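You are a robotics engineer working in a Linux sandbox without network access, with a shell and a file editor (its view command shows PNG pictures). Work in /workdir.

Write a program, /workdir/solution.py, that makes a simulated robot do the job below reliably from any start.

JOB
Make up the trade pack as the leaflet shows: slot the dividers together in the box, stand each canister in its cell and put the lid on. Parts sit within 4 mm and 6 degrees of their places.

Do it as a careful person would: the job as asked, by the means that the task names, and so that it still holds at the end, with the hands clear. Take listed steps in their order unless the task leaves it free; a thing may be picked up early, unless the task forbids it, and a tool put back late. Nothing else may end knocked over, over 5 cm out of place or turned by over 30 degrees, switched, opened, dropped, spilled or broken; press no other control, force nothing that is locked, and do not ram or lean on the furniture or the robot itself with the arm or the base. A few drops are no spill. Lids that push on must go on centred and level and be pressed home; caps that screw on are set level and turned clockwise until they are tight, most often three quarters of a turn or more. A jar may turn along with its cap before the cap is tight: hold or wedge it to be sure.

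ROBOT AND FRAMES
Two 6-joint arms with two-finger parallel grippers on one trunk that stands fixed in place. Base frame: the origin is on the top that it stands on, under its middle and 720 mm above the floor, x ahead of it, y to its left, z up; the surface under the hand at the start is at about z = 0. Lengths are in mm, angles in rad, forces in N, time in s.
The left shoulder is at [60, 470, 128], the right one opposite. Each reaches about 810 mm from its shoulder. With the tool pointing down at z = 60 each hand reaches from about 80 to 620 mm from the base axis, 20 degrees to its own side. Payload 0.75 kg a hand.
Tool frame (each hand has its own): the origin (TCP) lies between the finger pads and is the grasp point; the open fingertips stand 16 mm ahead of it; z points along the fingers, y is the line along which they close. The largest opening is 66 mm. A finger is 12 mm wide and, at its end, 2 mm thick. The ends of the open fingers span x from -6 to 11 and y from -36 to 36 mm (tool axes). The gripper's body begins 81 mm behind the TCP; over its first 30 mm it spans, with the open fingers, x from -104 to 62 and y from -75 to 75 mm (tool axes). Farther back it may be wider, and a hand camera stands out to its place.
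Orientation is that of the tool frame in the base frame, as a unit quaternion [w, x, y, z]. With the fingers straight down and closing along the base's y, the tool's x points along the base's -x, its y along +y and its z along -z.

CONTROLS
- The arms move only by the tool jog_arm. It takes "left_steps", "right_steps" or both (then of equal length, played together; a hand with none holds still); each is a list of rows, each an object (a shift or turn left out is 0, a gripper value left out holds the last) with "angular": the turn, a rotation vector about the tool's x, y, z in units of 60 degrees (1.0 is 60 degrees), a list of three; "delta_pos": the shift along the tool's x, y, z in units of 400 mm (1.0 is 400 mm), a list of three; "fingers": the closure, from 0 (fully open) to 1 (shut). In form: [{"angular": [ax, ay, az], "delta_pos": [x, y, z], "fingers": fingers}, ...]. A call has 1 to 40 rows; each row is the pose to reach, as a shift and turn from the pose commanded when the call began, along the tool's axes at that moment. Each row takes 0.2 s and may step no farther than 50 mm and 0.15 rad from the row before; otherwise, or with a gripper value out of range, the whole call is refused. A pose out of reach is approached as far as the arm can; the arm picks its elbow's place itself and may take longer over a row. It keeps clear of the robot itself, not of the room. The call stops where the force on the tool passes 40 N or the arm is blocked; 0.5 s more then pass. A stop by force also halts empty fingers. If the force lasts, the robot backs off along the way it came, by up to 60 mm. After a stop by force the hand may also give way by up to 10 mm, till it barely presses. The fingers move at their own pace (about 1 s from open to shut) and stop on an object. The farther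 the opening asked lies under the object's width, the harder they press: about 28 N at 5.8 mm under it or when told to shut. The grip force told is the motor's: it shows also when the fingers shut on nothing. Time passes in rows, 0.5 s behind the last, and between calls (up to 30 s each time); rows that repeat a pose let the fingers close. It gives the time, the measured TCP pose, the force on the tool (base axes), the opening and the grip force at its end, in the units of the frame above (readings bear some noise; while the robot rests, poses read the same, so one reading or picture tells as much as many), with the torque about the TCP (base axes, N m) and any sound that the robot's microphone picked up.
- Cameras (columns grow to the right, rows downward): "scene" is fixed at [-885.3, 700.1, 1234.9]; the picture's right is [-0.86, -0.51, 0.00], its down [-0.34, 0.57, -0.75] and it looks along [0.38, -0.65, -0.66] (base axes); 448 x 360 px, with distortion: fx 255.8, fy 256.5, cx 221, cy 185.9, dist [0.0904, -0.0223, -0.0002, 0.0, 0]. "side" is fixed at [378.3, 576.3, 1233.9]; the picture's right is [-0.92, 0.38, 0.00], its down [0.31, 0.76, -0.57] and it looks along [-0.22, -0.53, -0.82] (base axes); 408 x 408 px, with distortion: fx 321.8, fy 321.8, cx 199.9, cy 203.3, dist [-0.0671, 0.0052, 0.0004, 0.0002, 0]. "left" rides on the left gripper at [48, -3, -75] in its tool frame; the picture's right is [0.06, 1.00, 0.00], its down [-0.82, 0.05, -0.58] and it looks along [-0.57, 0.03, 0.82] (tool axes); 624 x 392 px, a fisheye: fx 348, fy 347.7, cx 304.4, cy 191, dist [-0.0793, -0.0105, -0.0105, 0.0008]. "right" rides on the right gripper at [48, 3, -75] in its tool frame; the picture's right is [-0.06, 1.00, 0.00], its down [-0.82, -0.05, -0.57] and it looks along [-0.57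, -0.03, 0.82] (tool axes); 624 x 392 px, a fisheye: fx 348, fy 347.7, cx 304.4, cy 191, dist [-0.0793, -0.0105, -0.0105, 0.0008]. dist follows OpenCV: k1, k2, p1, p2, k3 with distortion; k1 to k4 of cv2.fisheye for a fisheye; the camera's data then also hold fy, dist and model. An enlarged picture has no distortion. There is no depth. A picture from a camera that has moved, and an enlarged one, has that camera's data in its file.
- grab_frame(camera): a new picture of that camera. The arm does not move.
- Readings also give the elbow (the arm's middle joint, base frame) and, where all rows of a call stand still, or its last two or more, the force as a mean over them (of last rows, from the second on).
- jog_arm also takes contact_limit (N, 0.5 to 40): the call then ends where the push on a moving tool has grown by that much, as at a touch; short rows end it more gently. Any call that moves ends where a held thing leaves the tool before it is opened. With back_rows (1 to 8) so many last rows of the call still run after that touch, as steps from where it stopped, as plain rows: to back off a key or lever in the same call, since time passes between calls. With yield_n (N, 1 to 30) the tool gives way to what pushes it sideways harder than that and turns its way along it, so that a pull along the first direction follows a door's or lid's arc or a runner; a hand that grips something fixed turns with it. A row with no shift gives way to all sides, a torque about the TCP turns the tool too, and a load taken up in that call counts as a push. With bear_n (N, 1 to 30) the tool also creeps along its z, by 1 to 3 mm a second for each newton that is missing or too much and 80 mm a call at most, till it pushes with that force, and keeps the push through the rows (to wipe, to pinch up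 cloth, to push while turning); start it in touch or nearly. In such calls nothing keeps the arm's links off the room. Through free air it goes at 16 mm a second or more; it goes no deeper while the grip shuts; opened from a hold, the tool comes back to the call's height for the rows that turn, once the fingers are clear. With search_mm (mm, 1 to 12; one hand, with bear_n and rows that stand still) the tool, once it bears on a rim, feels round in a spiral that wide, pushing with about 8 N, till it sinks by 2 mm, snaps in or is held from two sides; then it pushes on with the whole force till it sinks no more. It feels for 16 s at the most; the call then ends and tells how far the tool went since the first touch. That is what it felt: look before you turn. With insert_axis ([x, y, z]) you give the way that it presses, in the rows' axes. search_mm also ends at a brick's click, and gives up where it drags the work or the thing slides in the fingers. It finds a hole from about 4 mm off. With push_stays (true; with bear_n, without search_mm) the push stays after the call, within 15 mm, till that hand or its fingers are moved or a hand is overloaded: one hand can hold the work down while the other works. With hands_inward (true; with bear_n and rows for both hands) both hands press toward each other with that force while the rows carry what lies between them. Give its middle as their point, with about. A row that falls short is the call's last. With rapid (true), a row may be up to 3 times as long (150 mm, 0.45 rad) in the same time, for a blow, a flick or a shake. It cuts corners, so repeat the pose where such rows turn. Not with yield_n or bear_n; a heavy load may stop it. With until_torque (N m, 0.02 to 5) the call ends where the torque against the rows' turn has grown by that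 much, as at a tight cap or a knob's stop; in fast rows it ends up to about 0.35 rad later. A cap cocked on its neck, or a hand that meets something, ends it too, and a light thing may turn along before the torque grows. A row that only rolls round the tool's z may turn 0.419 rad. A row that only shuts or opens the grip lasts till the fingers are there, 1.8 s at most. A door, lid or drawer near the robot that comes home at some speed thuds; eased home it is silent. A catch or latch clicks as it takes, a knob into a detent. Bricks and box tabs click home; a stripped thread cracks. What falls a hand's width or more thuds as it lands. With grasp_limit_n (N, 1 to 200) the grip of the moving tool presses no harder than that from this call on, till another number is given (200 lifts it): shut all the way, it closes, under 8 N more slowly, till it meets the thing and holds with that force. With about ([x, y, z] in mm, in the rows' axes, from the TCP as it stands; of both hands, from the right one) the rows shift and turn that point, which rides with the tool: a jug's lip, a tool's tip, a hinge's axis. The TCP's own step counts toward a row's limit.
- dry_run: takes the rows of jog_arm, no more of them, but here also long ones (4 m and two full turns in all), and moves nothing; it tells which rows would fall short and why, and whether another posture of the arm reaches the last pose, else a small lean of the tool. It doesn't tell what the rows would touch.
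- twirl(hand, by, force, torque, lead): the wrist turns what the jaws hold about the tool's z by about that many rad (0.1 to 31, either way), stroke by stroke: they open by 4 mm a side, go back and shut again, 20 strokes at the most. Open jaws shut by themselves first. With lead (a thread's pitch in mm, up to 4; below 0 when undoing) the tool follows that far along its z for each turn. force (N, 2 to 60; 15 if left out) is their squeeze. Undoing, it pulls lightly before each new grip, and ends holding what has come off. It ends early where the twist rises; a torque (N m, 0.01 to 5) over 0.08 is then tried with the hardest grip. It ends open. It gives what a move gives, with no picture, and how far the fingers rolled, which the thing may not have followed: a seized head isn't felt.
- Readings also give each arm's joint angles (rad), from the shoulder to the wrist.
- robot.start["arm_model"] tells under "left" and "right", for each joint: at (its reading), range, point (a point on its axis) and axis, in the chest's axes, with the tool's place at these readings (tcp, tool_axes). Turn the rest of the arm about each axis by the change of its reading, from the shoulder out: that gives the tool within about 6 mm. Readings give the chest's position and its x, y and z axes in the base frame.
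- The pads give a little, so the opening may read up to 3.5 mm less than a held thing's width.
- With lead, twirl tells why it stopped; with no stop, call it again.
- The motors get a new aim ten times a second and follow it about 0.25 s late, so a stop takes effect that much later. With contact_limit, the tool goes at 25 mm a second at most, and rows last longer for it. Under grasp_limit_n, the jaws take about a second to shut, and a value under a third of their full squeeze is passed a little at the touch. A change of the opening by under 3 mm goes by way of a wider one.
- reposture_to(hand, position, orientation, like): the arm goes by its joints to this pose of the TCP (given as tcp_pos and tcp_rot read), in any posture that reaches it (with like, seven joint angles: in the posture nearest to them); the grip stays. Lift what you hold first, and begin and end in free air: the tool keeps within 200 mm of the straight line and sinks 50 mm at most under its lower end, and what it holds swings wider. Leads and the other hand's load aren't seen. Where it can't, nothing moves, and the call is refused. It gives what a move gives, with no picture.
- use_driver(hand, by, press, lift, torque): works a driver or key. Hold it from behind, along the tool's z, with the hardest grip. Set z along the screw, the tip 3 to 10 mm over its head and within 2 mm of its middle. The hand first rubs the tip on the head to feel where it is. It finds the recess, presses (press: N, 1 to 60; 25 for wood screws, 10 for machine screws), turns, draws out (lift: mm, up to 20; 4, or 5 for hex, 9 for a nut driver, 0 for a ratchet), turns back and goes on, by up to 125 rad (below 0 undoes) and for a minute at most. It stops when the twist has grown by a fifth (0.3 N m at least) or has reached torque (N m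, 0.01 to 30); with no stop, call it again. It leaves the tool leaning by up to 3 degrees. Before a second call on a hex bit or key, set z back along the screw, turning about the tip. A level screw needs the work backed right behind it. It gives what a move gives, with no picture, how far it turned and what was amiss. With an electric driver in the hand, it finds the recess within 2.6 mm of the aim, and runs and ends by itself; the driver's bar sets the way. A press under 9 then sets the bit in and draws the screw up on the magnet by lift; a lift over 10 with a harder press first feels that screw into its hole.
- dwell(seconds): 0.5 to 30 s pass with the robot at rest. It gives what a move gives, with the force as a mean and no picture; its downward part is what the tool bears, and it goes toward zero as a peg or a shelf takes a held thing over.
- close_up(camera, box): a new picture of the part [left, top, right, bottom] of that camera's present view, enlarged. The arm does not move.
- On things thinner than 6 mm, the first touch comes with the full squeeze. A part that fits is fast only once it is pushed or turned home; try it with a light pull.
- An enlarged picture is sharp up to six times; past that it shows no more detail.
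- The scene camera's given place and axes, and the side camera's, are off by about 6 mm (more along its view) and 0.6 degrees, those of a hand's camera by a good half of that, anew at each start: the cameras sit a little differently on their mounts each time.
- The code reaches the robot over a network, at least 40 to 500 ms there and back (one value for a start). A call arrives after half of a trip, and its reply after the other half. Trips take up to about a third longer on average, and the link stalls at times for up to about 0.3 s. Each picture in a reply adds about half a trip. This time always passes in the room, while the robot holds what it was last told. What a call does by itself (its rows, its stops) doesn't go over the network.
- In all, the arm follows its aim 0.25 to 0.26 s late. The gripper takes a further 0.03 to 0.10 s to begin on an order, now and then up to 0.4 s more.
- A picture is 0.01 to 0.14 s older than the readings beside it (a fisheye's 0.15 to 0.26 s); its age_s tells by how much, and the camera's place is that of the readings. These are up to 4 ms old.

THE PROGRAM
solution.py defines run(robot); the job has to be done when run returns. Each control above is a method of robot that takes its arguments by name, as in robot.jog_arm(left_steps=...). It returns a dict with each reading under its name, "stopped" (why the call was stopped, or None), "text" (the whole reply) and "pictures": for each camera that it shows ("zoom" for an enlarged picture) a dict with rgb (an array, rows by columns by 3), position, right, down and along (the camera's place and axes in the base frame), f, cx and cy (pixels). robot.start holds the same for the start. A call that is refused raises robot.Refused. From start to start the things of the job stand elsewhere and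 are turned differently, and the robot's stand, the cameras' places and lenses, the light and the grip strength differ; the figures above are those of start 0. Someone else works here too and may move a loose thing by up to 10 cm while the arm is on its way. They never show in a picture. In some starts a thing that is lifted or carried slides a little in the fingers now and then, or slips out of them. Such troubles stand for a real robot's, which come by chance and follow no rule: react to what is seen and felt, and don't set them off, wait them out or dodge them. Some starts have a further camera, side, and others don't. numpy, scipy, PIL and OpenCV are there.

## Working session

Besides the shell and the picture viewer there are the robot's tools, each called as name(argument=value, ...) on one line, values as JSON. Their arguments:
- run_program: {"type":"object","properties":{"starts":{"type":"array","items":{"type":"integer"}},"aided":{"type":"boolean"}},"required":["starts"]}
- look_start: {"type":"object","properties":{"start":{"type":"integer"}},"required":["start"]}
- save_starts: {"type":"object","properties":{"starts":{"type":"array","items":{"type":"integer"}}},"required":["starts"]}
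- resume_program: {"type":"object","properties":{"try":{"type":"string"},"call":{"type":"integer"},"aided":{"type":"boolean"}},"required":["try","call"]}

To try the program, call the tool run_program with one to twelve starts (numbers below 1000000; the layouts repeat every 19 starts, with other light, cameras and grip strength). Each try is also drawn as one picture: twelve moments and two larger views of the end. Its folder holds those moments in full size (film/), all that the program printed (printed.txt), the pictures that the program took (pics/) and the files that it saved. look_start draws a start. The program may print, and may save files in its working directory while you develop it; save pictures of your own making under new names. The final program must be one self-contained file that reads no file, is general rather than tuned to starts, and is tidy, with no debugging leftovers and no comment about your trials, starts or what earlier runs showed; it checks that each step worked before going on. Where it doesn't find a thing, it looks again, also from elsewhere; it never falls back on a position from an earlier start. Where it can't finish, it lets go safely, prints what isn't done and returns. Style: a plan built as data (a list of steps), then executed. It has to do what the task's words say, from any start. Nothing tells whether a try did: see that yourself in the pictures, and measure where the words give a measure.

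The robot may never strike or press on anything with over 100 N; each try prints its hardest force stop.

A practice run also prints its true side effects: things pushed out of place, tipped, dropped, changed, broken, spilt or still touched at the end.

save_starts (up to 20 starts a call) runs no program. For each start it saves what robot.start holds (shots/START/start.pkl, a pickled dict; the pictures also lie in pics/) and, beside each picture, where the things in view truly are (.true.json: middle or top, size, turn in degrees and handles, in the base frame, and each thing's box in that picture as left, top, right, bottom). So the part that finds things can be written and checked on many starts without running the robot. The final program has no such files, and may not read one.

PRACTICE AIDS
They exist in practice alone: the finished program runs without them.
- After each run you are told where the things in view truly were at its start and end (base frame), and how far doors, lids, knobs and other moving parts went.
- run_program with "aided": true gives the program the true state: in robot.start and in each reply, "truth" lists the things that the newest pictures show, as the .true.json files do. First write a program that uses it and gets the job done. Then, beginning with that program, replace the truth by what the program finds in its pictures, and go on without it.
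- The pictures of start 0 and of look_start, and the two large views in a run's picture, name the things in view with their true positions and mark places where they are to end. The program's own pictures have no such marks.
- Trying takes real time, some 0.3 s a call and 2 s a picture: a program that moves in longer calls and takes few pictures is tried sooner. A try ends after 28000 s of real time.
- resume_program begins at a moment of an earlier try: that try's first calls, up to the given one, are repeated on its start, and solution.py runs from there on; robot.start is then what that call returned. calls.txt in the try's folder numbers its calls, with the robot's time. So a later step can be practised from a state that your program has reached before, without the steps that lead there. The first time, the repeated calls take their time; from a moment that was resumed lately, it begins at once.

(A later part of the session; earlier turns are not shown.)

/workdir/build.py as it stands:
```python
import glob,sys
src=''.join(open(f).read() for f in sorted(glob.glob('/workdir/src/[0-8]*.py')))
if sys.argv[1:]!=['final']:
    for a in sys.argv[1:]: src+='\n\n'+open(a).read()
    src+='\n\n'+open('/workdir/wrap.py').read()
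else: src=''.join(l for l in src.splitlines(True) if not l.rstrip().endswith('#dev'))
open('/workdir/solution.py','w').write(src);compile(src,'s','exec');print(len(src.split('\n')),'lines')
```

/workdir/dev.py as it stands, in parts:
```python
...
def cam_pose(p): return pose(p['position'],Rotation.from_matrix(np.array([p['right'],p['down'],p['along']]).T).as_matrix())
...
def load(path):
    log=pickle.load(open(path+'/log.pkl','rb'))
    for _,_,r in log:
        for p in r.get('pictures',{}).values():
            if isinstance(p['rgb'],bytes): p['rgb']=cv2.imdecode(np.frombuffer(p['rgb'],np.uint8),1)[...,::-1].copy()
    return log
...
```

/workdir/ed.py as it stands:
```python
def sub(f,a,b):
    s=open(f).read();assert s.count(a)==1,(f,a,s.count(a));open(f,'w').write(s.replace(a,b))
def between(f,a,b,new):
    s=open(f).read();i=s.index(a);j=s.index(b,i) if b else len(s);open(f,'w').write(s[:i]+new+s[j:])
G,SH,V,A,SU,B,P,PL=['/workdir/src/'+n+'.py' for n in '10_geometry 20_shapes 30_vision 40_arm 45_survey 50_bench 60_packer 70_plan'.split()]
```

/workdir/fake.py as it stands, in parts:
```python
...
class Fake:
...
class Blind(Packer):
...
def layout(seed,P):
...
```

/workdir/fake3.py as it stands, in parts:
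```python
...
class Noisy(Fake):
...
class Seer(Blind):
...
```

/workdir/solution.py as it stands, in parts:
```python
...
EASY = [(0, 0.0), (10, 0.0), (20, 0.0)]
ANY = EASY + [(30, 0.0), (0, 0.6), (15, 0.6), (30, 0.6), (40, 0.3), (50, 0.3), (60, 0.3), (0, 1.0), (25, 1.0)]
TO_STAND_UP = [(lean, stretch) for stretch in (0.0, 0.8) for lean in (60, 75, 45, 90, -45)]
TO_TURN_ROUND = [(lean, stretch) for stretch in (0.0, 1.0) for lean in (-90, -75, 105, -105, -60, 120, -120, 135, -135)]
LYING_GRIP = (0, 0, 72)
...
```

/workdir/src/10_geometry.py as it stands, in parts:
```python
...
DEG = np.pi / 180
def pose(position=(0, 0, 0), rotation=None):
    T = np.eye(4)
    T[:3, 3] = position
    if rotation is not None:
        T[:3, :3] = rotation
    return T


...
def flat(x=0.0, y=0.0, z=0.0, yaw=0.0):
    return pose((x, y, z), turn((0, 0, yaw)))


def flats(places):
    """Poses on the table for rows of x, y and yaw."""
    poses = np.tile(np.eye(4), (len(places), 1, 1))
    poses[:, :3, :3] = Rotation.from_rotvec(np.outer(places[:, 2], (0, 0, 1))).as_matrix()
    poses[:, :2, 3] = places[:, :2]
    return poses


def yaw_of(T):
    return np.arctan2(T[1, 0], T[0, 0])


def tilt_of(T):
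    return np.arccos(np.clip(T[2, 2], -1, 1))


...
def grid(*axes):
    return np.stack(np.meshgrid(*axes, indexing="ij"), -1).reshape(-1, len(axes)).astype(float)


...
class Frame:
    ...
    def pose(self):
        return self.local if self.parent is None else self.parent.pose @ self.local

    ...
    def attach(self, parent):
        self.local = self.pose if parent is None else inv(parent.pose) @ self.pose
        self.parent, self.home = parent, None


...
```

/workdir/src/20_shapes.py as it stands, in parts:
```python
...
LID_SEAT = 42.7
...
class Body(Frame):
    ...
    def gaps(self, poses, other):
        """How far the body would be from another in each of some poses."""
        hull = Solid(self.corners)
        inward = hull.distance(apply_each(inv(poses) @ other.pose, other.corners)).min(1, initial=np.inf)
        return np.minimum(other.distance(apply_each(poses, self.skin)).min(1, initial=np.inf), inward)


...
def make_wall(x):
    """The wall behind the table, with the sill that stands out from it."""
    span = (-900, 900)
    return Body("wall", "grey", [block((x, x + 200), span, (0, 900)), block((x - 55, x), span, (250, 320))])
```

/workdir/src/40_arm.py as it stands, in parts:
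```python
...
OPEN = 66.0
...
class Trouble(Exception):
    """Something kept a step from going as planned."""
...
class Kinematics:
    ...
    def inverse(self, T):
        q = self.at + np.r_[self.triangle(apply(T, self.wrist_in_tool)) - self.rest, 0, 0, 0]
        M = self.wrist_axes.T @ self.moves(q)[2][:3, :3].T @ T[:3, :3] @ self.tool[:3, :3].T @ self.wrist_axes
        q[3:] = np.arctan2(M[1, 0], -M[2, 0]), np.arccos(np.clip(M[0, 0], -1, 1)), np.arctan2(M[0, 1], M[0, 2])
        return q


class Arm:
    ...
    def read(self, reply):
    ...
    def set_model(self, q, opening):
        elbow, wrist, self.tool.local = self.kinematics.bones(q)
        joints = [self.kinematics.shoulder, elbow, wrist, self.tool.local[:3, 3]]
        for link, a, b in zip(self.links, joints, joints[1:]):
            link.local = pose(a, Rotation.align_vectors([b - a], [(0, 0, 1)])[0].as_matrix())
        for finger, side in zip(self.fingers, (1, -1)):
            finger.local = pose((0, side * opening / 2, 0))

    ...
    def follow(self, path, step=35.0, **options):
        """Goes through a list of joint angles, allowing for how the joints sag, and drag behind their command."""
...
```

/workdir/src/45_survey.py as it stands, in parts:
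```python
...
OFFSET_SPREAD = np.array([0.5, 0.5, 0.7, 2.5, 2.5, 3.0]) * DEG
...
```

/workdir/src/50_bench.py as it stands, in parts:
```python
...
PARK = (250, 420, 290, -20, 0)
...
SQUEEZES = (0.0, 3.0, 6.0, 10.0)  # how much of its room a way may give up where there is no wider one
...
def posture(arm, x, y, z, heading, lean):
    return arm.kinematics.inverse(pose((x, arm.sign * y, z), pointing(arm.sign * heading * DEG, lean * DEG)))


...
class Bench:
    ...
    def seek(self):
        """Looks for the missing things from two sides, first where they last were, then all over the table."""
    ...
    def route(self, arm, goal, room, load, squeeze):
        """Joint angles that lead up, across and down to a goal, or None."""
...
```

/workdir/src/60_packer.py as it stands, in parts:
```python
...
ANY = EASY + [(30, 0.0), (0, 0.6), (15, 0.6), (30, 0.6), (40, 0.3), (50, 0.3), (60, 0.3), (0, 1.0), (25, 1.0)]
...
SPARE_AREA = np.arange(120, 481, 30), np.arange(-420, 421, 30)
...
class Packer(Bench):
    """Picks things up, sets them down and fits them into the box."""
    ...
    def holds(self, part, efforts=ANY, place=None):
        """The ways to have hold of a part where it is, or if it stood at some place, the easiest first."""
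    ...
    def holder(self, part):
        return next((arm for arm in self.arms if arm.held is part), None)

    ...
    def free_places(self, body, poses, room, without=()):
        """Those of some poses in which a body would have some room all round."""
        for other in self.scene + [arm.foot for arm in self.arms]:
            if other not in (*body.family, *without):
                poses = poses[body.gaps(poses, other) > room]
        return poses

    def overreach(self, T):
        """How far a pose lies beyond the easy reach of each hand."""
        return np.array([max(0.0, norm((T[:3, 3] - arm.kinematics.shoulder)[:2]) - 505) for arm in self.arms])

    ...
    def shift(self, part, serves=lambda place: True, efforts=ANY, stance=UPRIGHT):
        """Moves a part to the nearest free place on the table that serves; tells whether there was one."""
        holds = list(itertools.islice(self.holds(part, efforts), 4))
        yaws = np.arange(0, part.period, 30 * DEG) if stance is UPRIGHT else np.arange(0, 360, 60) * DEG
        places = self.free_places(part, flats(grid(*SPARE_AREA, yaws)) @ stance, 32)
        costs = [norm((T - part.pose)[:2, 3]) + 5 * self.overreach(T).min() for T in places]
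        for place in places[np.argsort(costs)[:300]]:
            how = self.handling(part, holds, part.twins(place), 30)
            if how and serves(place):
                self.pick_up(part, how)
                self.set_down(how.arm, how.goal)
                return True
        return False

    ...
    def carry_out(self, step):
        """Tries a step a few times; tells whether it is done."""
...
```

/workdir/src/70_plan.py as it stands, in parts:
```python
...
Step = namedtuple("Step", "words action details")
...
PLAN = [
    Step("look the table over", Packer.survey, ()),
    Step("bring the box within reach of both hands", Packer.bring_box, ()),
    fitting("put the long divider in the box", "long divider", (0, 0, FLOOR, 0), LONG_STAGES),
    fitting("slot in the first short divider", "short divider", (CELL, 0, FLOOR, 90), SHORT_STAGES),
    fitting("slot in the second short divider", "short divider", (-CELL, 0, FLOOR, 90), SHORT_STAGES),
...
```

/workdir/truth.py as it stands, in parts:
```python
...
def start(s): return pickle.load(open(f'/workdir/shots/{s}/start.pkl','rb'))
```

```bash
cd /workdir; cat f4a.txt; grep -h -i "TROUBLE\|gone" runs/017_*/notes.txt | head; cat inject.py | head -50
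```

```text
14 14 ok bring the box within reach of both hands 2  blue canister*->[183. -31.] {'before': -4} 
done 14 26 137s
11 11 ok pack the first yellow canister 2  box*->[244. -84.] {'before': -1} 
11 11 ok pack the first red canister 2  box*->[177. -50.] {'before': -1} 
done 11 24 171s
12 12 ok pack the first red canister 2  box*->[303. -50.] {'before': 2} 
done 12 22 158s
done 9 24 121s
done 5 22 249s
[277] gone rack [374.47 251.57  12.05] 0.11
# practice only: drops parts on purpose to exercise the recovery. (name, jog index after the grip, share of its rows)
_SCEN = {158: [('yellow', 0, .9), ('red', 1, .5), ('lid', 0, .9)], 436: [('box', 0, .9), ('yellow', 1, .15), ('blue', 1, .4)],
         249: [('yellow', 2, .9), ('red', 3, .9), ('lid', 1, .3)], 212: [('long', 0, .3), ('yellow', 1, .25), ('lid', 3, .9)],
         282: [('long', 0, .9)], 218: [('short', 3, .9), ('red', 1, .6)], 292: [('blue', 1, .2), ('lid', 1, .95)], 264: [('yellow', 1, .95)]}
_jog, _count = Arm.jog, {}
def _faulty(self, poses, **options):
    scen = _SCEN.get(round([t for t in self.robot.start['truth'] if t['name'] == 'trade box'][0]['centre'][0]), [])
    n = _count[self] = _count.get(self, -1) + 1 if self.held else -1
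    if self.held and scen and self.held.name.startswith(scen[0][0]) and n == scen[0][1]:
        k = max(1, int((len(poses) - 2) * scen.pop(0)[2] + .5)); part, self.held = self.held, None
        _jog(self, poses[:k]); note('INJECT', part.name, part.centre)
        self.grip = self.opening + 9; _jog(self, (poses + poses[-1:] * 3)[k:k + 3]); self.grip = 0.0
        _jog(self, [raised(self.command, 1)]); self.held = part
        return _jog(self, [self.command])
    return _jog(self, poses, **options)
Arm.jog = _faulty
```

```bash
cd /workdir && cat > inject2.py <<'E'
# practice only: breaks off the first grasps of the lid at the hover pose, to exercise the retreat from under the sill
_close, _route, _left = Packer.close_in, Packer.route, [4]
def _balk(self, arm, part, grasp, like):
    if part is self.lid and _left[0]:
        _left[0] -= 1; raise Trouble('practice: broken off')
    return _close(self, arm, part, grasp, like)
def _told(self, arm, goal, room, load, squeeze):
    path = _route(self, arm, goal, room, load, squeeze)
    if squeeze: print('squeeze', squeeze, bool(path))
    return path
Packer.close_in, Packer.route = _balk, _told
PLAN[1:] = [Step('move the lid', lambda p: p.seek() or p.shift(p.lid), ()), PLAN[-1]]
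E
python3 build.py inject2.py
```

```text
1873 lines
```

run_program(starts=[318,337,315], aided=true)

```text
start 318: the program ran to its end; ended at 188 s after 76 calls; force stops 0; side effects: none; picture: runs/018_start318/film.png
truly, at the start (base frame, mm): trade box middle [216.0, -124.0, 29.0], turned -86.0 degrees; long divider middle [397.0, 132.0, 40.0], turned -75.0 degrees; short divider middle [354.0, 121.0, 40.0], turned -75.0 degrees; short divider middle [310.0, 110.0, 40.0], turned -75.0 degrees; red canister middle [253.0, -390.0, 47.0], turned -86.0 degrees; red canister middle [522.0, -487.0, 47.0], turned 61.0 degrees; yellow canister middle [392.0, -49.0, 47.0], turned 112.0 degrees; yellow canister middle [269.0, -242.0, 47.0], turned -129.0 degrees; blue canister middle [224.0, 13.0, 47.0], turned 58.0 degrees; blue canister middle [400.0, -244.0, 47.0], turned -154.0 degrees; trade box lid middle [612.0, -305.0, 42.0], turned 107.0 degrees; divider rack middle [354.0, 121.0, 12.0], turned -75.0 degrees; leaflet middle [593.0, 91.0, 133.0], turned -78.0 degrees
truly, at the end (base frame, mm): trade box middle [216.0, -124.0, 29.0], turned -86.0 degrees; long divider middle [397.0, 132.0, 40.0], turned -75.0 degrees; short divider middle [354.0, 121.0, 40.0], turned -75.0 degrees; short divider middle [310.0, 110.0, 40.0], turned -75.0 degrees; red canister middle [253.0, -390.0, 47.0], turned -86.0 degrees; red canister middle [522.0, -487.0, 47.0], turned 61.0 degrees; yellow canister middle [392.0, -49.0, 47.0], turned 112.0 degrees; yellow canister middle [269.0, -242.0, 47.0], turned -129.0 degrees; blue canister middle [224.0, 13.0, 47.0], turned 58.0 degrees; blue canister middle [400.0, -244.0, 47.0], turned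 -154.0 degrees; trade box lid middle [478.0, -328.0, 42.0], turned -120.0 degrees; divider rack middle [354.0, 121.0, 12.0], turned -75.0 degrees
Setback (move the lid): practice: broken off.
Setback (move the lid): practice: broken off.
Setback (move the lid): practice: broken off.
Setback (move the lid): practice: broken off.
The trade pack is made up.
real 142 s cpu 36 s

start 337: the program ran to its end; ended at 206 s after 76 calls; force stops 0; side effects: none; picture: runs/018_start337/film.png
truly, at the start (base frame, mm): trade box middle [216.0, -124.0, 29.0], turned -86.0 degrees; long divider middle [397.0, 132.0, 40.0], turned -75.0 degrees; short divider middle [354.0, 121.0, 40.0], turned -75.0 degrees; short divider middle [310.0, 110.0, 40.0], turned -75.0 degrees; red canister middle [253.0, -390.0, 47.0], turned -86.0 degrees; red canister middle [522.0, -487.0, 47.0], turned 61.0 degrees; yellow canister middle [392.0, -49.0, 47.0], turned 112.0 degrees; yellow canister middle [269.0, -242.0, 47.0], turned -129.0 degrees; blue canister middle [224.0, 13.0, 47.0], turned 58.0 degrees; blue canister middle [400.0, -244.0, 47.0], turned -154.0 degrees; trade box lid middle [612.0, -305.0, 42.0], turned 107.0 degrees; divider rack middle [354.0, 121.0, 12.0], turned -75.0 degrees; leaflet middle [593.0, 91.0, 133.0], turned -78.0 degrees
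truly, at the end (base frame, mm): trade box middle [216.0, -124.0, 29.0], turned -86.0 degrees; long divider middle [397.0, 132.0, 40.0], turned -75.0 degrees; short divider middle [354.0, 121.0, 40.0], turned -75.0 degrees; short divider middle [310.0, 110.0, 40.0], turned -75.0 degrees; red canister middle [253.0, -390.0, 47.0], turned -86.0 degrees; red canister middle [522.0, -487.0, 47.0], turned 61.0 degrees; yellow canister middle [392.0, -49.0, 47.0], turned 112.0 degrees; yellow canister middle [269.0, -242.0, 47.0], turned -129.0 degrees; blue canister middle [224.0, 13.0, 47.0], turned 58.0 degrees; blue canister middle [400.0, -244.0, 47.0], turned -154.0 degrees; trade box lid middle [477.0, -329.0, 42.0], turned -150.0 degrees; divider rack middle [354.0, 121.0, 12.0], turned -75.0 degrees
Setback (move the lid): practice: broken off.
Setback (move the lid): practice: broken off.
Setback (move the lid): practice: broken off.
Setback (move the lid): practice: broken off.
The trade pack is made up.
real 152 s cpu 39 s

start 315: the program ran to its end; ended at 197 s after 74 calls; force stops 0; side effects: none; picture: runs/018_start315/film.png
truly, at the start (base frame, mm): trade box middle [288.0, 110.0, 29.0], turned 171.0 degrees; long divider middle [372.0, 325.0, 40.0], turned -87.0 degrees; short divider middle [327.0, 322.0, 40.0], turned -87.0 degrees; short divider middle [283.0, 320.0, 40.0], turned -87.0 degrees; red canister middle [151.0, -175.0, 47.0], turned -13.0 degrees; red canister middle [133.0, -25.0, 47.0], turned -85.0 degrees; yellow canister middle [226.0, -125.0, 47.0], turned 65.0 degrees; yellow canister middle [245.0, -208.0, 47.0], turned -151.0 degrees; blue canister middle [164.0, 192.0, 47.0], turned 3.0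 degrees; blue canister middle [131.0, -331.0, 47.0], turned 110.0 degrees; trade box lid middle [511.0, -182.0, 42.0], turned -171.0 degrees; divider rack middle [327.0, 322.0, 12.0], turned -87.0 degrees; leaflet middle [529.0, 161.0, 133.0], turned -95.0 degrees
truly, at the end (base frame, mm): trade box middle [288.0, 110.0, 29.0], turned 171.0 degrees; long divider middle [372.0, 325.0, 40.0], turned -87.0 degrees; short divider middle [327.0, 322.0, 40.0], turned -87.0 degrees; short divider middle [283.0, 320.0, 40.0], turned -87.0 degrees; red canister middle [151.0, -175.0, 47.0], turned -13.0 degrees; red canister middle [133.0, -25.0, 47.0], turned -85.0 degrees; yellow canister middle [226.0, -125.0, 47.0], turned 65.0 degrees; yellow canister middle [245.0, -208.0, 47.0], turned -151.0 degrees; blue canister middle [164.0, 192.0, 47.0], turned 3.0 degrees; blue canister middle [131.0, -331.0, 47.0], turned 110.0 degrees; trade box lid middle [482.0, -212.0, 42.0], turned 120.0 degrees; divider rack middle [327.0, 322.0, 12.0], turned -87.0 degrees; leaflet middle [529.0, 161.0, 133.0], turned -95.0 degrees
Setback (move the lid): practice: broken off.
Setback (move the lid): practice: broken off.
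Setback (move the lid): practice: broken off.
Setback (move the lid): practice: broken off.
The trade pack is made up.
real 137 s cpu 29 s
```

```bash
cd /workdir && python3 build.py final; grep -h "offsets\|leaflet\|== pick lid" runs/017_start318/notes.txt runs/018_start318/notes.txt; cat > t318c.py <<'E'
from fake import *
import json,re
L=load('runs/018_start318');st=L[0][2]
txt=open('runs/018_start318/notes.txt').read()
offs=[np.array(m.split(),float)*DEG for m in re.findall(r'offsets \[([^\]]*)\]',txt)];edge=float(re.findall(r'leaflet \[[^\]]*\] (\d+)',txt)[0])
R=Fake(st);P=R.P=Blind(R);layout(14,P);dev.note=lambda *a:None
for a,o in zip(P.arms,offs): a.offsets=o;a.follow([posture(a,*PARK)])
for c in P.canisters: c.local=flat(-500,0)
P.box.local=flat(169,-56,0,-45*DEG)
arm=P.arms[1];T=cam_pose(json.load(open('runs/016_start318/pics/352_right.json')))@inv(arm.mount)
arm.angles=arm.kinematics.inverse(T);arm.set_model(arm.q,OPEN);print(arm.tool.pose[:3,3],arm.angles)
for dw in (-10,-5,0,5):
 P.fixtures[-1]=make_wall(edge-5+dw)
 for lid in ((612,-305),(517,-310)):
  P.lid.local=flat(*lid,0,107*DEG);room=functools.partial(P.gap,arm,opening=OPEN);out=[]
  for s in SQUEEZES:
    p=P.route(arm,posture(arm,*PARK),room,(),s)
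    out.append(p and round(min(room(q) for a,b in zip([arm.q,*p],p) for q in np.linspace(a,b,25))))
  print(dw,lid,round(room(arm.q)),out)
E
OMP_NUM_THREADS=1 OPENBLAS_NUM_THREADS=1 python3 t318c.py; cat f4a.txt | tail -n +11
```

```text
1793 lines
[30] offsets [-1.28 -0.15 -0.25  3.3   0.09 -2.07]
[30] offsets [ 0.46  0.23 -0.57 -2.   -0.14 -3.85]
[30] leaflet [600.   88.  132.5] 745 []
[313] == pick lid right [ 619.18 -307.43   42.  ] lean 30.0 -72.89 0.0
[329] == pick lid right [ 481.22 -299.81   42.02] lean 0.0 0.27 134.54
[30] offsets [-1.27 -0.1  -0.29  3.3   0.08 -2.24]
[30] offsets [ 0.43 -0.01 -0.32 -1.91 -0.13 -3.73]
[30] leaflet [600.   88.  132.5] 745 []
[30] == pick lid right [ 616.81 -308.93   42.  ] lean 30.0 -72.97 30.0
[38] == pick lid right [ 613.32 -308.75   42.  ] lean 30.0 -72.76 60.0
[45] == pick lid right [ 614.76 -308.58   42.  ] lean 15.0 -72.72 60.0
[52] == pick lid right [ 614.2  -308.65   42.  ] lean 15.0 -72.81 60.0
[59] == pick lid right [ 614.34 -308.99   42.  ] lean 15.0 -72.74 60.0
[ 614.39 -294.72  127.05] [ 0.39  0.91  0.49 -0.22  1.69  1.71]
-10 (612, -305) 6 [None, None, -2, -2]
-10 (517, -310) 6 [None, None, -2, -2]
-5 (612, -305) 6 [None, 2, 0, 0]
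-5 (517, -310) 6 [None, 2, 0, 0]
0 (612, -305) 6 [None, 2, 2, 2]
0 (517, -310) 6 [None, 2, 2, 2]
5 (612, -305) 6 [4, 4, 4, 4]
5 (517, -310) 6 [4, 4, 4, 4]
16 16 ok bring the box within reach of both hands 2  blue canister*->[232.   6.] {'before': -2} 
done 16 24 114s
done 17 24 121s
```

```bash
cd /workdir; export OMP_NUM_THREADS=1 OPENBLAS_NUM_THREADS=1; python3 fake4.py $(seq 500 511) 33 52 > f4b.txt 2>&1; grep -v "^done" f4a.txt f4b.txt; grep -c "^done" f4a.txt f4b.txt
```

```text
Still running in the background as job /tmp/bash_jobs.1000/19e167bcaa73 (pid 6737).
```

```bash
cd /workdir && grep -v "^done" f4a.txt f4b.txt; grep -c "^done" f4a.txt f4b.txt
```

```text
f4a.txt:14 14 ok bring the box within reach of both hands 2  blue canister*->[183. -31.] {'before': -4} 
f4a.txt:11 11 ok pack the first yellow canister 2  box*->[244. -84.] {'before': -1} 
f4a.txt:11 11 ok pack the first red canister 2  box*->[177. -50.] {'before': -1} 
f4a.txt:12 12 ok pack the first red canister 2  box*->[303. -50.] {'before': 2} 
f4a.txt:16 16 ok bring the box within reach of both hands 2  blue canister*->[232.   6.] {'before': -2} 
f4a.txt:4 4 ok pack the first yellow canister 2  box*->[214.  61.] {'before': -1} 
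f4a.txt:13 13 ok pack the first yellow canister 2  box*->[223.  44.] {'before': -1} 
f4a.txt:13 13 ok pack the first blue canister 2  box*->[333.  54.] {'before': 0} 
f4a.txt:13 13 ok pack the second blue canister 2  box*->[200. -45.] {'before': -1} 
f4b.txt:500 6 ok pack the first yellow canister 2  box*->[229.  34.] {'before': -1} 
f4b.txt:503 9 FAIL put the lid on 2 {'no hand can take it to its': 5} box*->[375.  50.]  
f4b.txt:504 10 FAIL put the lid on 1 {'no hand can take it to its': 5} lid->[ 479. -285.]  
f4b.txt:505 11 ok pack the first red canister 2  box*->[176.  42.] {'before': -1} 
f4b.txt:507 13 ok pack the first yellow canister 2  box*->[181.  -5.] {'before': -1} 
f4a.txt:19
f4b.txt:9
```

```bash
cd /workdir && cat > t503.py <<'E'
from fake import *
for seed,what,xy in ((503,'box',(375,50)),(504,'lid',(479,-285))):
    R=Fake(start(seed%19));P=R.P=Blind(R);layout(seed,P);N=[];dev.note=lambda *a:N.append(a)
    for a in P.arms: a.follow([posture(a,*PARK)])
    for st in PLAN[1:-2]: st.action(P,*st.details)
    b=getattr(P,what);print(seed,what,b.pose[:2,3],'box',P.box.pose[:2,3],yaw_of(P.box.pose)/DEG,'lid',P.lid.pose[:2,3],yaw_of(P.lid.pose)/DEG,'leaflet',P.leaflet.pose[:2,3],'wall',P.fixtures[-1].corners[:,0].min()+55)
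    b.local=flat(*xy,0,yaw_of(b.pose));N.clear()
    print('holds',[(h.arm.side,round(180-tilt_of(h.grasp)/DEG)) for h in P.holds(P.lid)])
    print('at box',[(h.arm.side,round(180-tilt_of(h.grasp)/DEG)) for h in P.holds(P.lid,ANY,P.box.pose@flat(0,0,LID_SEAT))])
    print('free',np.unique(P.free_places(P.lid,flats(grid(*SPARE_AREA,np.arange(0,180,30)*DEG)),32)[:,:2,3],axis=0).astype(int).tolist() if seed==503 else '')
    print(P.carry_out(PLAN[-2]),[n[1:6] for n in N if n[0]=='== pick'])
E
OMP_NUM_THREADS=1 OPENBLAS_NUM_THREADS=1 python3 t503.py | cut -c1-900
```

```text
503 box [302.25  -4.21] box [302.25  -4.21] -172.71174683794396 lid [ 541.38 -221.48] 100.13447937190217 leaflet [631. 121.] wall 727.5
holds [('right', 0), ('right', 10), ('right', 20), ('right', 30), ('right', 0), ('right', 15), ('right', 30), ('right', 40), ('right', 50), ('right', 60), ('right', 0), ('right', 25)]
at box [('left', 0), ('left', 10), ('left', 20), ('left', 30), ('right', 30), ('left', 0), ('left', 15), ('right', 15), ('left', 30), ('right', 30), ('left', 40), ('right', 40), ('left', 50), ('right', 50), ('left', 60), ('right', 60), ('left', 0), ('left', 25), ('right', 25)]
free [[120, -270], [120, -240], [120, -210], [120, -180], [120, -150], [120, -120], [120, -90], [120, -60], [120, 60], [120, 90], [120, 120], [120, 150], [120, 180], [120, 210], [120, 240], [120, 270], [150, -300], [150, -270], [150, -240], [150, -210], [150, -180], [150, -150], [150, -120], [150, -90], [150, -60], [150, -30], [150, 0], [150, 30], [150, 60], [150, 90], [150, 120], [150, 150], [150, 180], [150, 210], [150, 240], [150, 270], [150, 300], [180, -300], [180, -270], [180, -240], [180, -210], [180, -180], [180, -150], [180, -120], [180, -90], [180, -60], [180, -30], [180, 0], [180, 30], [180, 60], [180, 90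], [180, 120], [180, 150], [180, 180], [180, 210], [180, 240], [180, 270], [180, 300], [210, -330], [210, -300], [210, -270], [210, -240], [210, -210], [210, -180], [210, -150], [210, -120], [210, -90], [210, -60], [210, -30], [210, 0], [210, 30], [210, 60], [210, 90], [210, 1
True [('lid', 'right', array([ 541.38, -221.48,   42.  ]), 'lean', np.float64(19.99999999999997))]
504 lid [ 425.14 -303.96] box [266.08 -22.09] 68.5661028061961 lid [ 425.14 -303.96] -65.21526959198698 leaflet [494.  60.] wall 590.5
holds [('right', 0), ('right', 30), ('right', 0), ('right', 30), ('right', 0), ('right', 25)]
at box [('right', 0), ('left', 0), ('right', 10), ('left', 10), ('right', 20), ('left', 20), ('right', 30), ('left', 30), ('right', 0), ('left', 0), ('right', 15), ('left', 15), ('right', 30), ('left', 30), ('right', 40), ('left', 40), ('left', 50), ('left', 60), ('right', 0), ('left', 0), ('right', 25), ('left', 25)]
free 
True [('lid', 'right', array([ 479., -285.,   42.]), 'lean', np.float64(0.0))]
```

```bash
cd /workdir && kill -- -$(cat /tmp/bash_jobs.1000/19e167bcaa73/pid) 2>/dev/null; cat > fake5.py <<'E'
# lid step only, many shoves; failing states are pickled to v/fail_*.pkl
from fake3 import *
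import copy
def locate(s,v,bodies,*a,**k):
    if any(b.carrier in s.true for b in bodies): s.phase='after';return False
    return Blind.locate(s,v,bodies)
Seer.locate=locate
Seer.accept=lambda s,part:(part.parent is s.box and part not in s.packed and (setattr(part,'local',part.seats[s.box]) or s.packed.append(part))) or part in s.packed
def prepare(seed):
    R=Noisy(start(seed%19));P=R.P=Seer(R);layout(seed if seed%1000>=500 else seed%19,P);dev.note=lambda *a:None
    rng=R.rng=P.rng=np.random.default_rng(seed);P.true={};P.count=-1;P.shoved='';R.blind={};P.phase='before';R.over=-9
    P.fixtures[-1].local=flat(rng.uniform(-10,10))
    for a in P.arms: a.offsets=rng.normal(0,1,6)*OFFSET_SPREAD;a.read(R.start);a.follow([posture(a,*PARK)])
    P.carry_out(PLAN[1])
    for st in PLAN[2:-2]:
        n,pl,_=st.details;p=next(p for p in P.parts if p.name==n and p not in P.packed);p.attach(P.box);p.local=flat(*pl[:3],pl[3]*DEG);P.packed.append(p)
    return P
def trial(P,seed,k):
    Q=copy.deepcopy(P);Q.count=1+k%2;Q.rng=Q.robot.rng=np.random.default_rng([seed,k]);N=[];dev.note=lambda *a:N.append(a)
    def find(body,views,*a,**k):
        if views and body in Q.true: body.local=Q.true.pop(body)
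        return bool(views)
    dev.find=find;dev.TRIES=3
    with contextlib.redirect_stdout(io.StringIO()): ok=Q.carry_out(PLAN[-2])
    tr=[str(x[1])[:26] for x in N if x[0]=='TROUBLE'];blind={k:round(v) for k,v in Q.robot.blind.items() if v<2}
    if not ok or len(tr)>bool(Q.shoved) or blind: print(seed,k,'ok' if ok else 'FAIL',set(tr[bool(Q.shoved):]),Q.shoved,blind or '',flush=True)
    return Q,N
if __name__=='__main__':
  for seed in map(int,sys.argv[1:]):
    P=prepare(seed)
    for k in range(8): trial(P,seed,k)
    print('done',seed,flush=True)
E
export OMP_NUM_THREADS=1 OPENBLAS_NUM_THREADS=1; (timeout 570 python3 fake5.py $(seq 0 18) > f5a.txt 2>&1 & timeout 570 python3 fake5.py $(seq 19 37) > f5b.txt 2>&1; wait);  grep -v "^done" f5a.txt f5b.txt; grep -c "^done" f5a.txt f5b.txt
```

```text
f5a.txt:12 5 FAIL {'no hand can take it to its'} box*->[349.  53.] 
f5a.txt:12
f5b.txt:12
```

```bash
cd /workdir && cat > t12.py <<'E'
from fake5 import *
P=prepare(12);Q,N=trial(P,12,5);P=Q
print('box',P.box.pose[:2,3],yaw_of(P.box.pose)/DEG,'lid',P.lid.pose[:3,3],P.holder(P.lid) and P.holder(P.lid).side,'leaflet',P.leaflet.pose[:2,3],P.box.gaps(P.box.pose[None],P.leaflet))
print([n[1:6] for n in N if n[0]=='== pick'])
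print('at box',[(h.arm.side,round(180-tilt_of(h.grasp)/DEG)) for h in P.holds(P.lid,ANY,P.box.pose@flat(0,0,LID_SEAT))])
E
OMP_NUM_THREADS=1 OPENBLAS_NUM_THREADS=1 python3 t12.py | cut -c1-900
```

```text
12 5 FAIL {'no hand can take it to its'} box*->[349.  53.] 
box [349.4   52.59] 164.0 lid [ 242.14 -421.5   205.67] right leaflet [644.  60.] [106.78]
[('lid', 'right', array([ 549., -273.,   42.]), 'lean', np.float64(0.0))]
at box [('left', 0), ('left', 10), ('left', 20), ('left', 30), ('left', 0), ('left', 15), ('left', 30), ('right', 30), ('left', 40), ('right', 40), ('left', 50), ('left', 60), ('right', 60), ('left', 0), ('left', 25), ('right', 25)]
```

```bash
cd /workdir && python3 - <<'E'
from ed import *
sub(P,'''        costs = [norm((T - part.pose)[:2, 3]) + 5 * self.overreach(T).min() for T in places]
        for place in places[np.argsort(costs)[:300]]:
''','''        order = np.argsort([norm((T - part.pose)[:2, 3]) + 5 * self.overreach(T).min() for T in places])
        for place in places[np.r_[order[:300], order[300::5]]]:
''')
E
export OMP_NUM_THREADS=1 OPENBLAS_NUM_THREADS=1; (timeout 570 python3 fake5.py $(seq 12 18) $(seq 31 37) > f5a.txt 2>&1 & timeout 570 python3 fake5.py $(seq 500 520) > f5b.txt 2>&1; wait);  grep -v "^done" f5a.txt f5b.txt; grep -c "^done" f5a.txt f5b.txt
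```

```text
f5a.txt:32 1 ok set() box*->[239. -64.] {'before': -1}
f5a.txt:32 5 ok set() box*->[320. -43.] {'before': -8}
f5a.txt:33 2 FAIL {'no hand can take it to its'} lid->[ 613. -262.] 
f5b.txt:507 1 ok set() box*->[273.  -7.] {'before': -7}
f5b.txt:507 3 ok set() box*->[199. -16.] {'before': -11}
f5b.txt:507 5 ok set() box*->[214. -22.] {'before': -8}
f5b.txt:507 7 ok set() box*->[155. -30.] {'before': -5}
f5a.txt:9
f5b.txt:9
```

```bash
cd /workdir && cat > treach.py <<'E'
from fake import *
dev.note=lambda *a:None
MORE=[(10,1.),(35,1.),(45,1.),(55,1.),(70,.6),(-15,.6)]
n=0;bad=0;cured={}
for seed in map(int,sys.argv[1:]):
    R=Fake(start(seed%19));P=R.P=Blind(R);layout(seed%19,P);rng=np.random.default_rng(seed);P.fixtures[-1].local=flat(rng.uniform(0,12))
    for a in P.arms: a.offsets=rng.normal(0,1,6)*OFFSET_SPREAD
    for b in [P.lid]*12+P.canisters*2:
        old=b.local
        for _ in range(80):
            a=rng.uniform(0,7);T=pose(rng.uniform(40,100)*np.array([np.cos(a),np.sin(a),0]))@old
            d=min(norm((T[:3,3]-x.kinematics.shoulder)[:2]) for x in P.arms)
            if 150<d<600 and T[0,3]>-60 and all(b.gaps(T[None],o)[0]>15 for o in P.scene+[x.foot for x in P.arms] if o not in b.family): b.local=T;break
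        n+=1
        if not any(P.holds(b)):
            bad+=1;c=[e for e in MORE if any(P.holds(b,[e]))];print(seed%19,b.name,old[:2,3],b.pose[:2,3].round(),round(d),'wall',b.gaps(b.pose[None],P.fixtures[-1]).round(),'leaflet',b.gaps(b.pose[None],P.leaflet).round(),c,flush=True)
        b.local=old
print(n,bad)
E
export OMP_NUM_THREADS=1 OPENBLAS_NUM_THREADS=1; (timeout 570 python3 treach.py $(seq 0 37) > ra.txt 2>&1 & timeout 570 python3 treach.py $(seq 38 75) > rb.txt 2>&1; wait); cat ra.txt rb.txt | sort -n | cut -c1-170
```

```text
1 lid [ 592. -210.] [ 614. -263.] 591 wall [57.] leaflet [111.] []
1 lid [ 592. -210.] [ 618. -251.] 599 wall [53.] leaflet [104.] []
1 lid [ 592. -210.] [ 620. -272.] 594 wall [48.] leaflet [117.] []
1 lid [ 592. -210.] [ 621. -275.] 594 wall [50.] leaflet [120.] []
1 lid [ 592. -210.] [ 621. -295.] 588 wall [50.] leaflet [140.] [(35, 1.0)]
2 blue canister [ 518. -277.] [ 591. -271.] 567 wall [46.] leaflet [33.] [(70, 0.6)]
14 lid [ 612. -305.] [ 642. -335.] 597 wall [23.] leaflet [131.] [(45, 1.0)]
14 lid [ 612. -305.] [ 643. -346.] 596 wall [24.] leaflet [142.] [(45, 1.0)]
912 3
912 5
```

```bash
cd /workdir && python3 - <<'E'
from ed import *
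sub(P,'''ANY = EASY + [(30, 0.0), (0, 0.6), (15, 0.6), (30, 0.6), (40, 0.3), (50, 0.3), (60, 0.3), (0, 1.0), (25, 1.0)]
''','''ANY = EASY + [(30, 0.0), (0, 0.6), (15, 0.6), (30, 0.6), (40, 0.3), (50, 0.3), (60, 0.3),
              (0, 1.0), (25, 1.0), (35, 1.0), (45, 1.0), (70, 1.0)]
''')
E
export OMP_NUM_THREADS=1 OPENBLAS_NUM_THREADS=1; (timeout 570 python3 fake.py $(seq 0 9) > fa.txt 2>&1 & timeout 570 python3 fake.py $(seq 10 18) > fb.txt 2>&1; wait); cat fa.txt fb.txt | cut -d' ' -f1-2 | tr '\n' ';'; python3 build.py final; awk 'length>120' solution.py; python3 -m pyflakes solution.py 2>&1 | head; grep -n "#dev\|note(\|record(\|snapshot(\|overlay(\|truth" solution.py; cp -r src v/src_019; md5sum solution.py
```

```text
0 ok;1 ok;2 ok;3 ok;4 ok;5 ok;6 ok;7 ok;8 ok;9 ok;10 ok;11 ok;12 ok;13 ok;14 ok;15 ok;16 ok;17 ok;18 ok;1794 lines
python3.13: No module named pyflakes
9b3a0ed2c063a13004f7ae6e97288e69  solution.py
```

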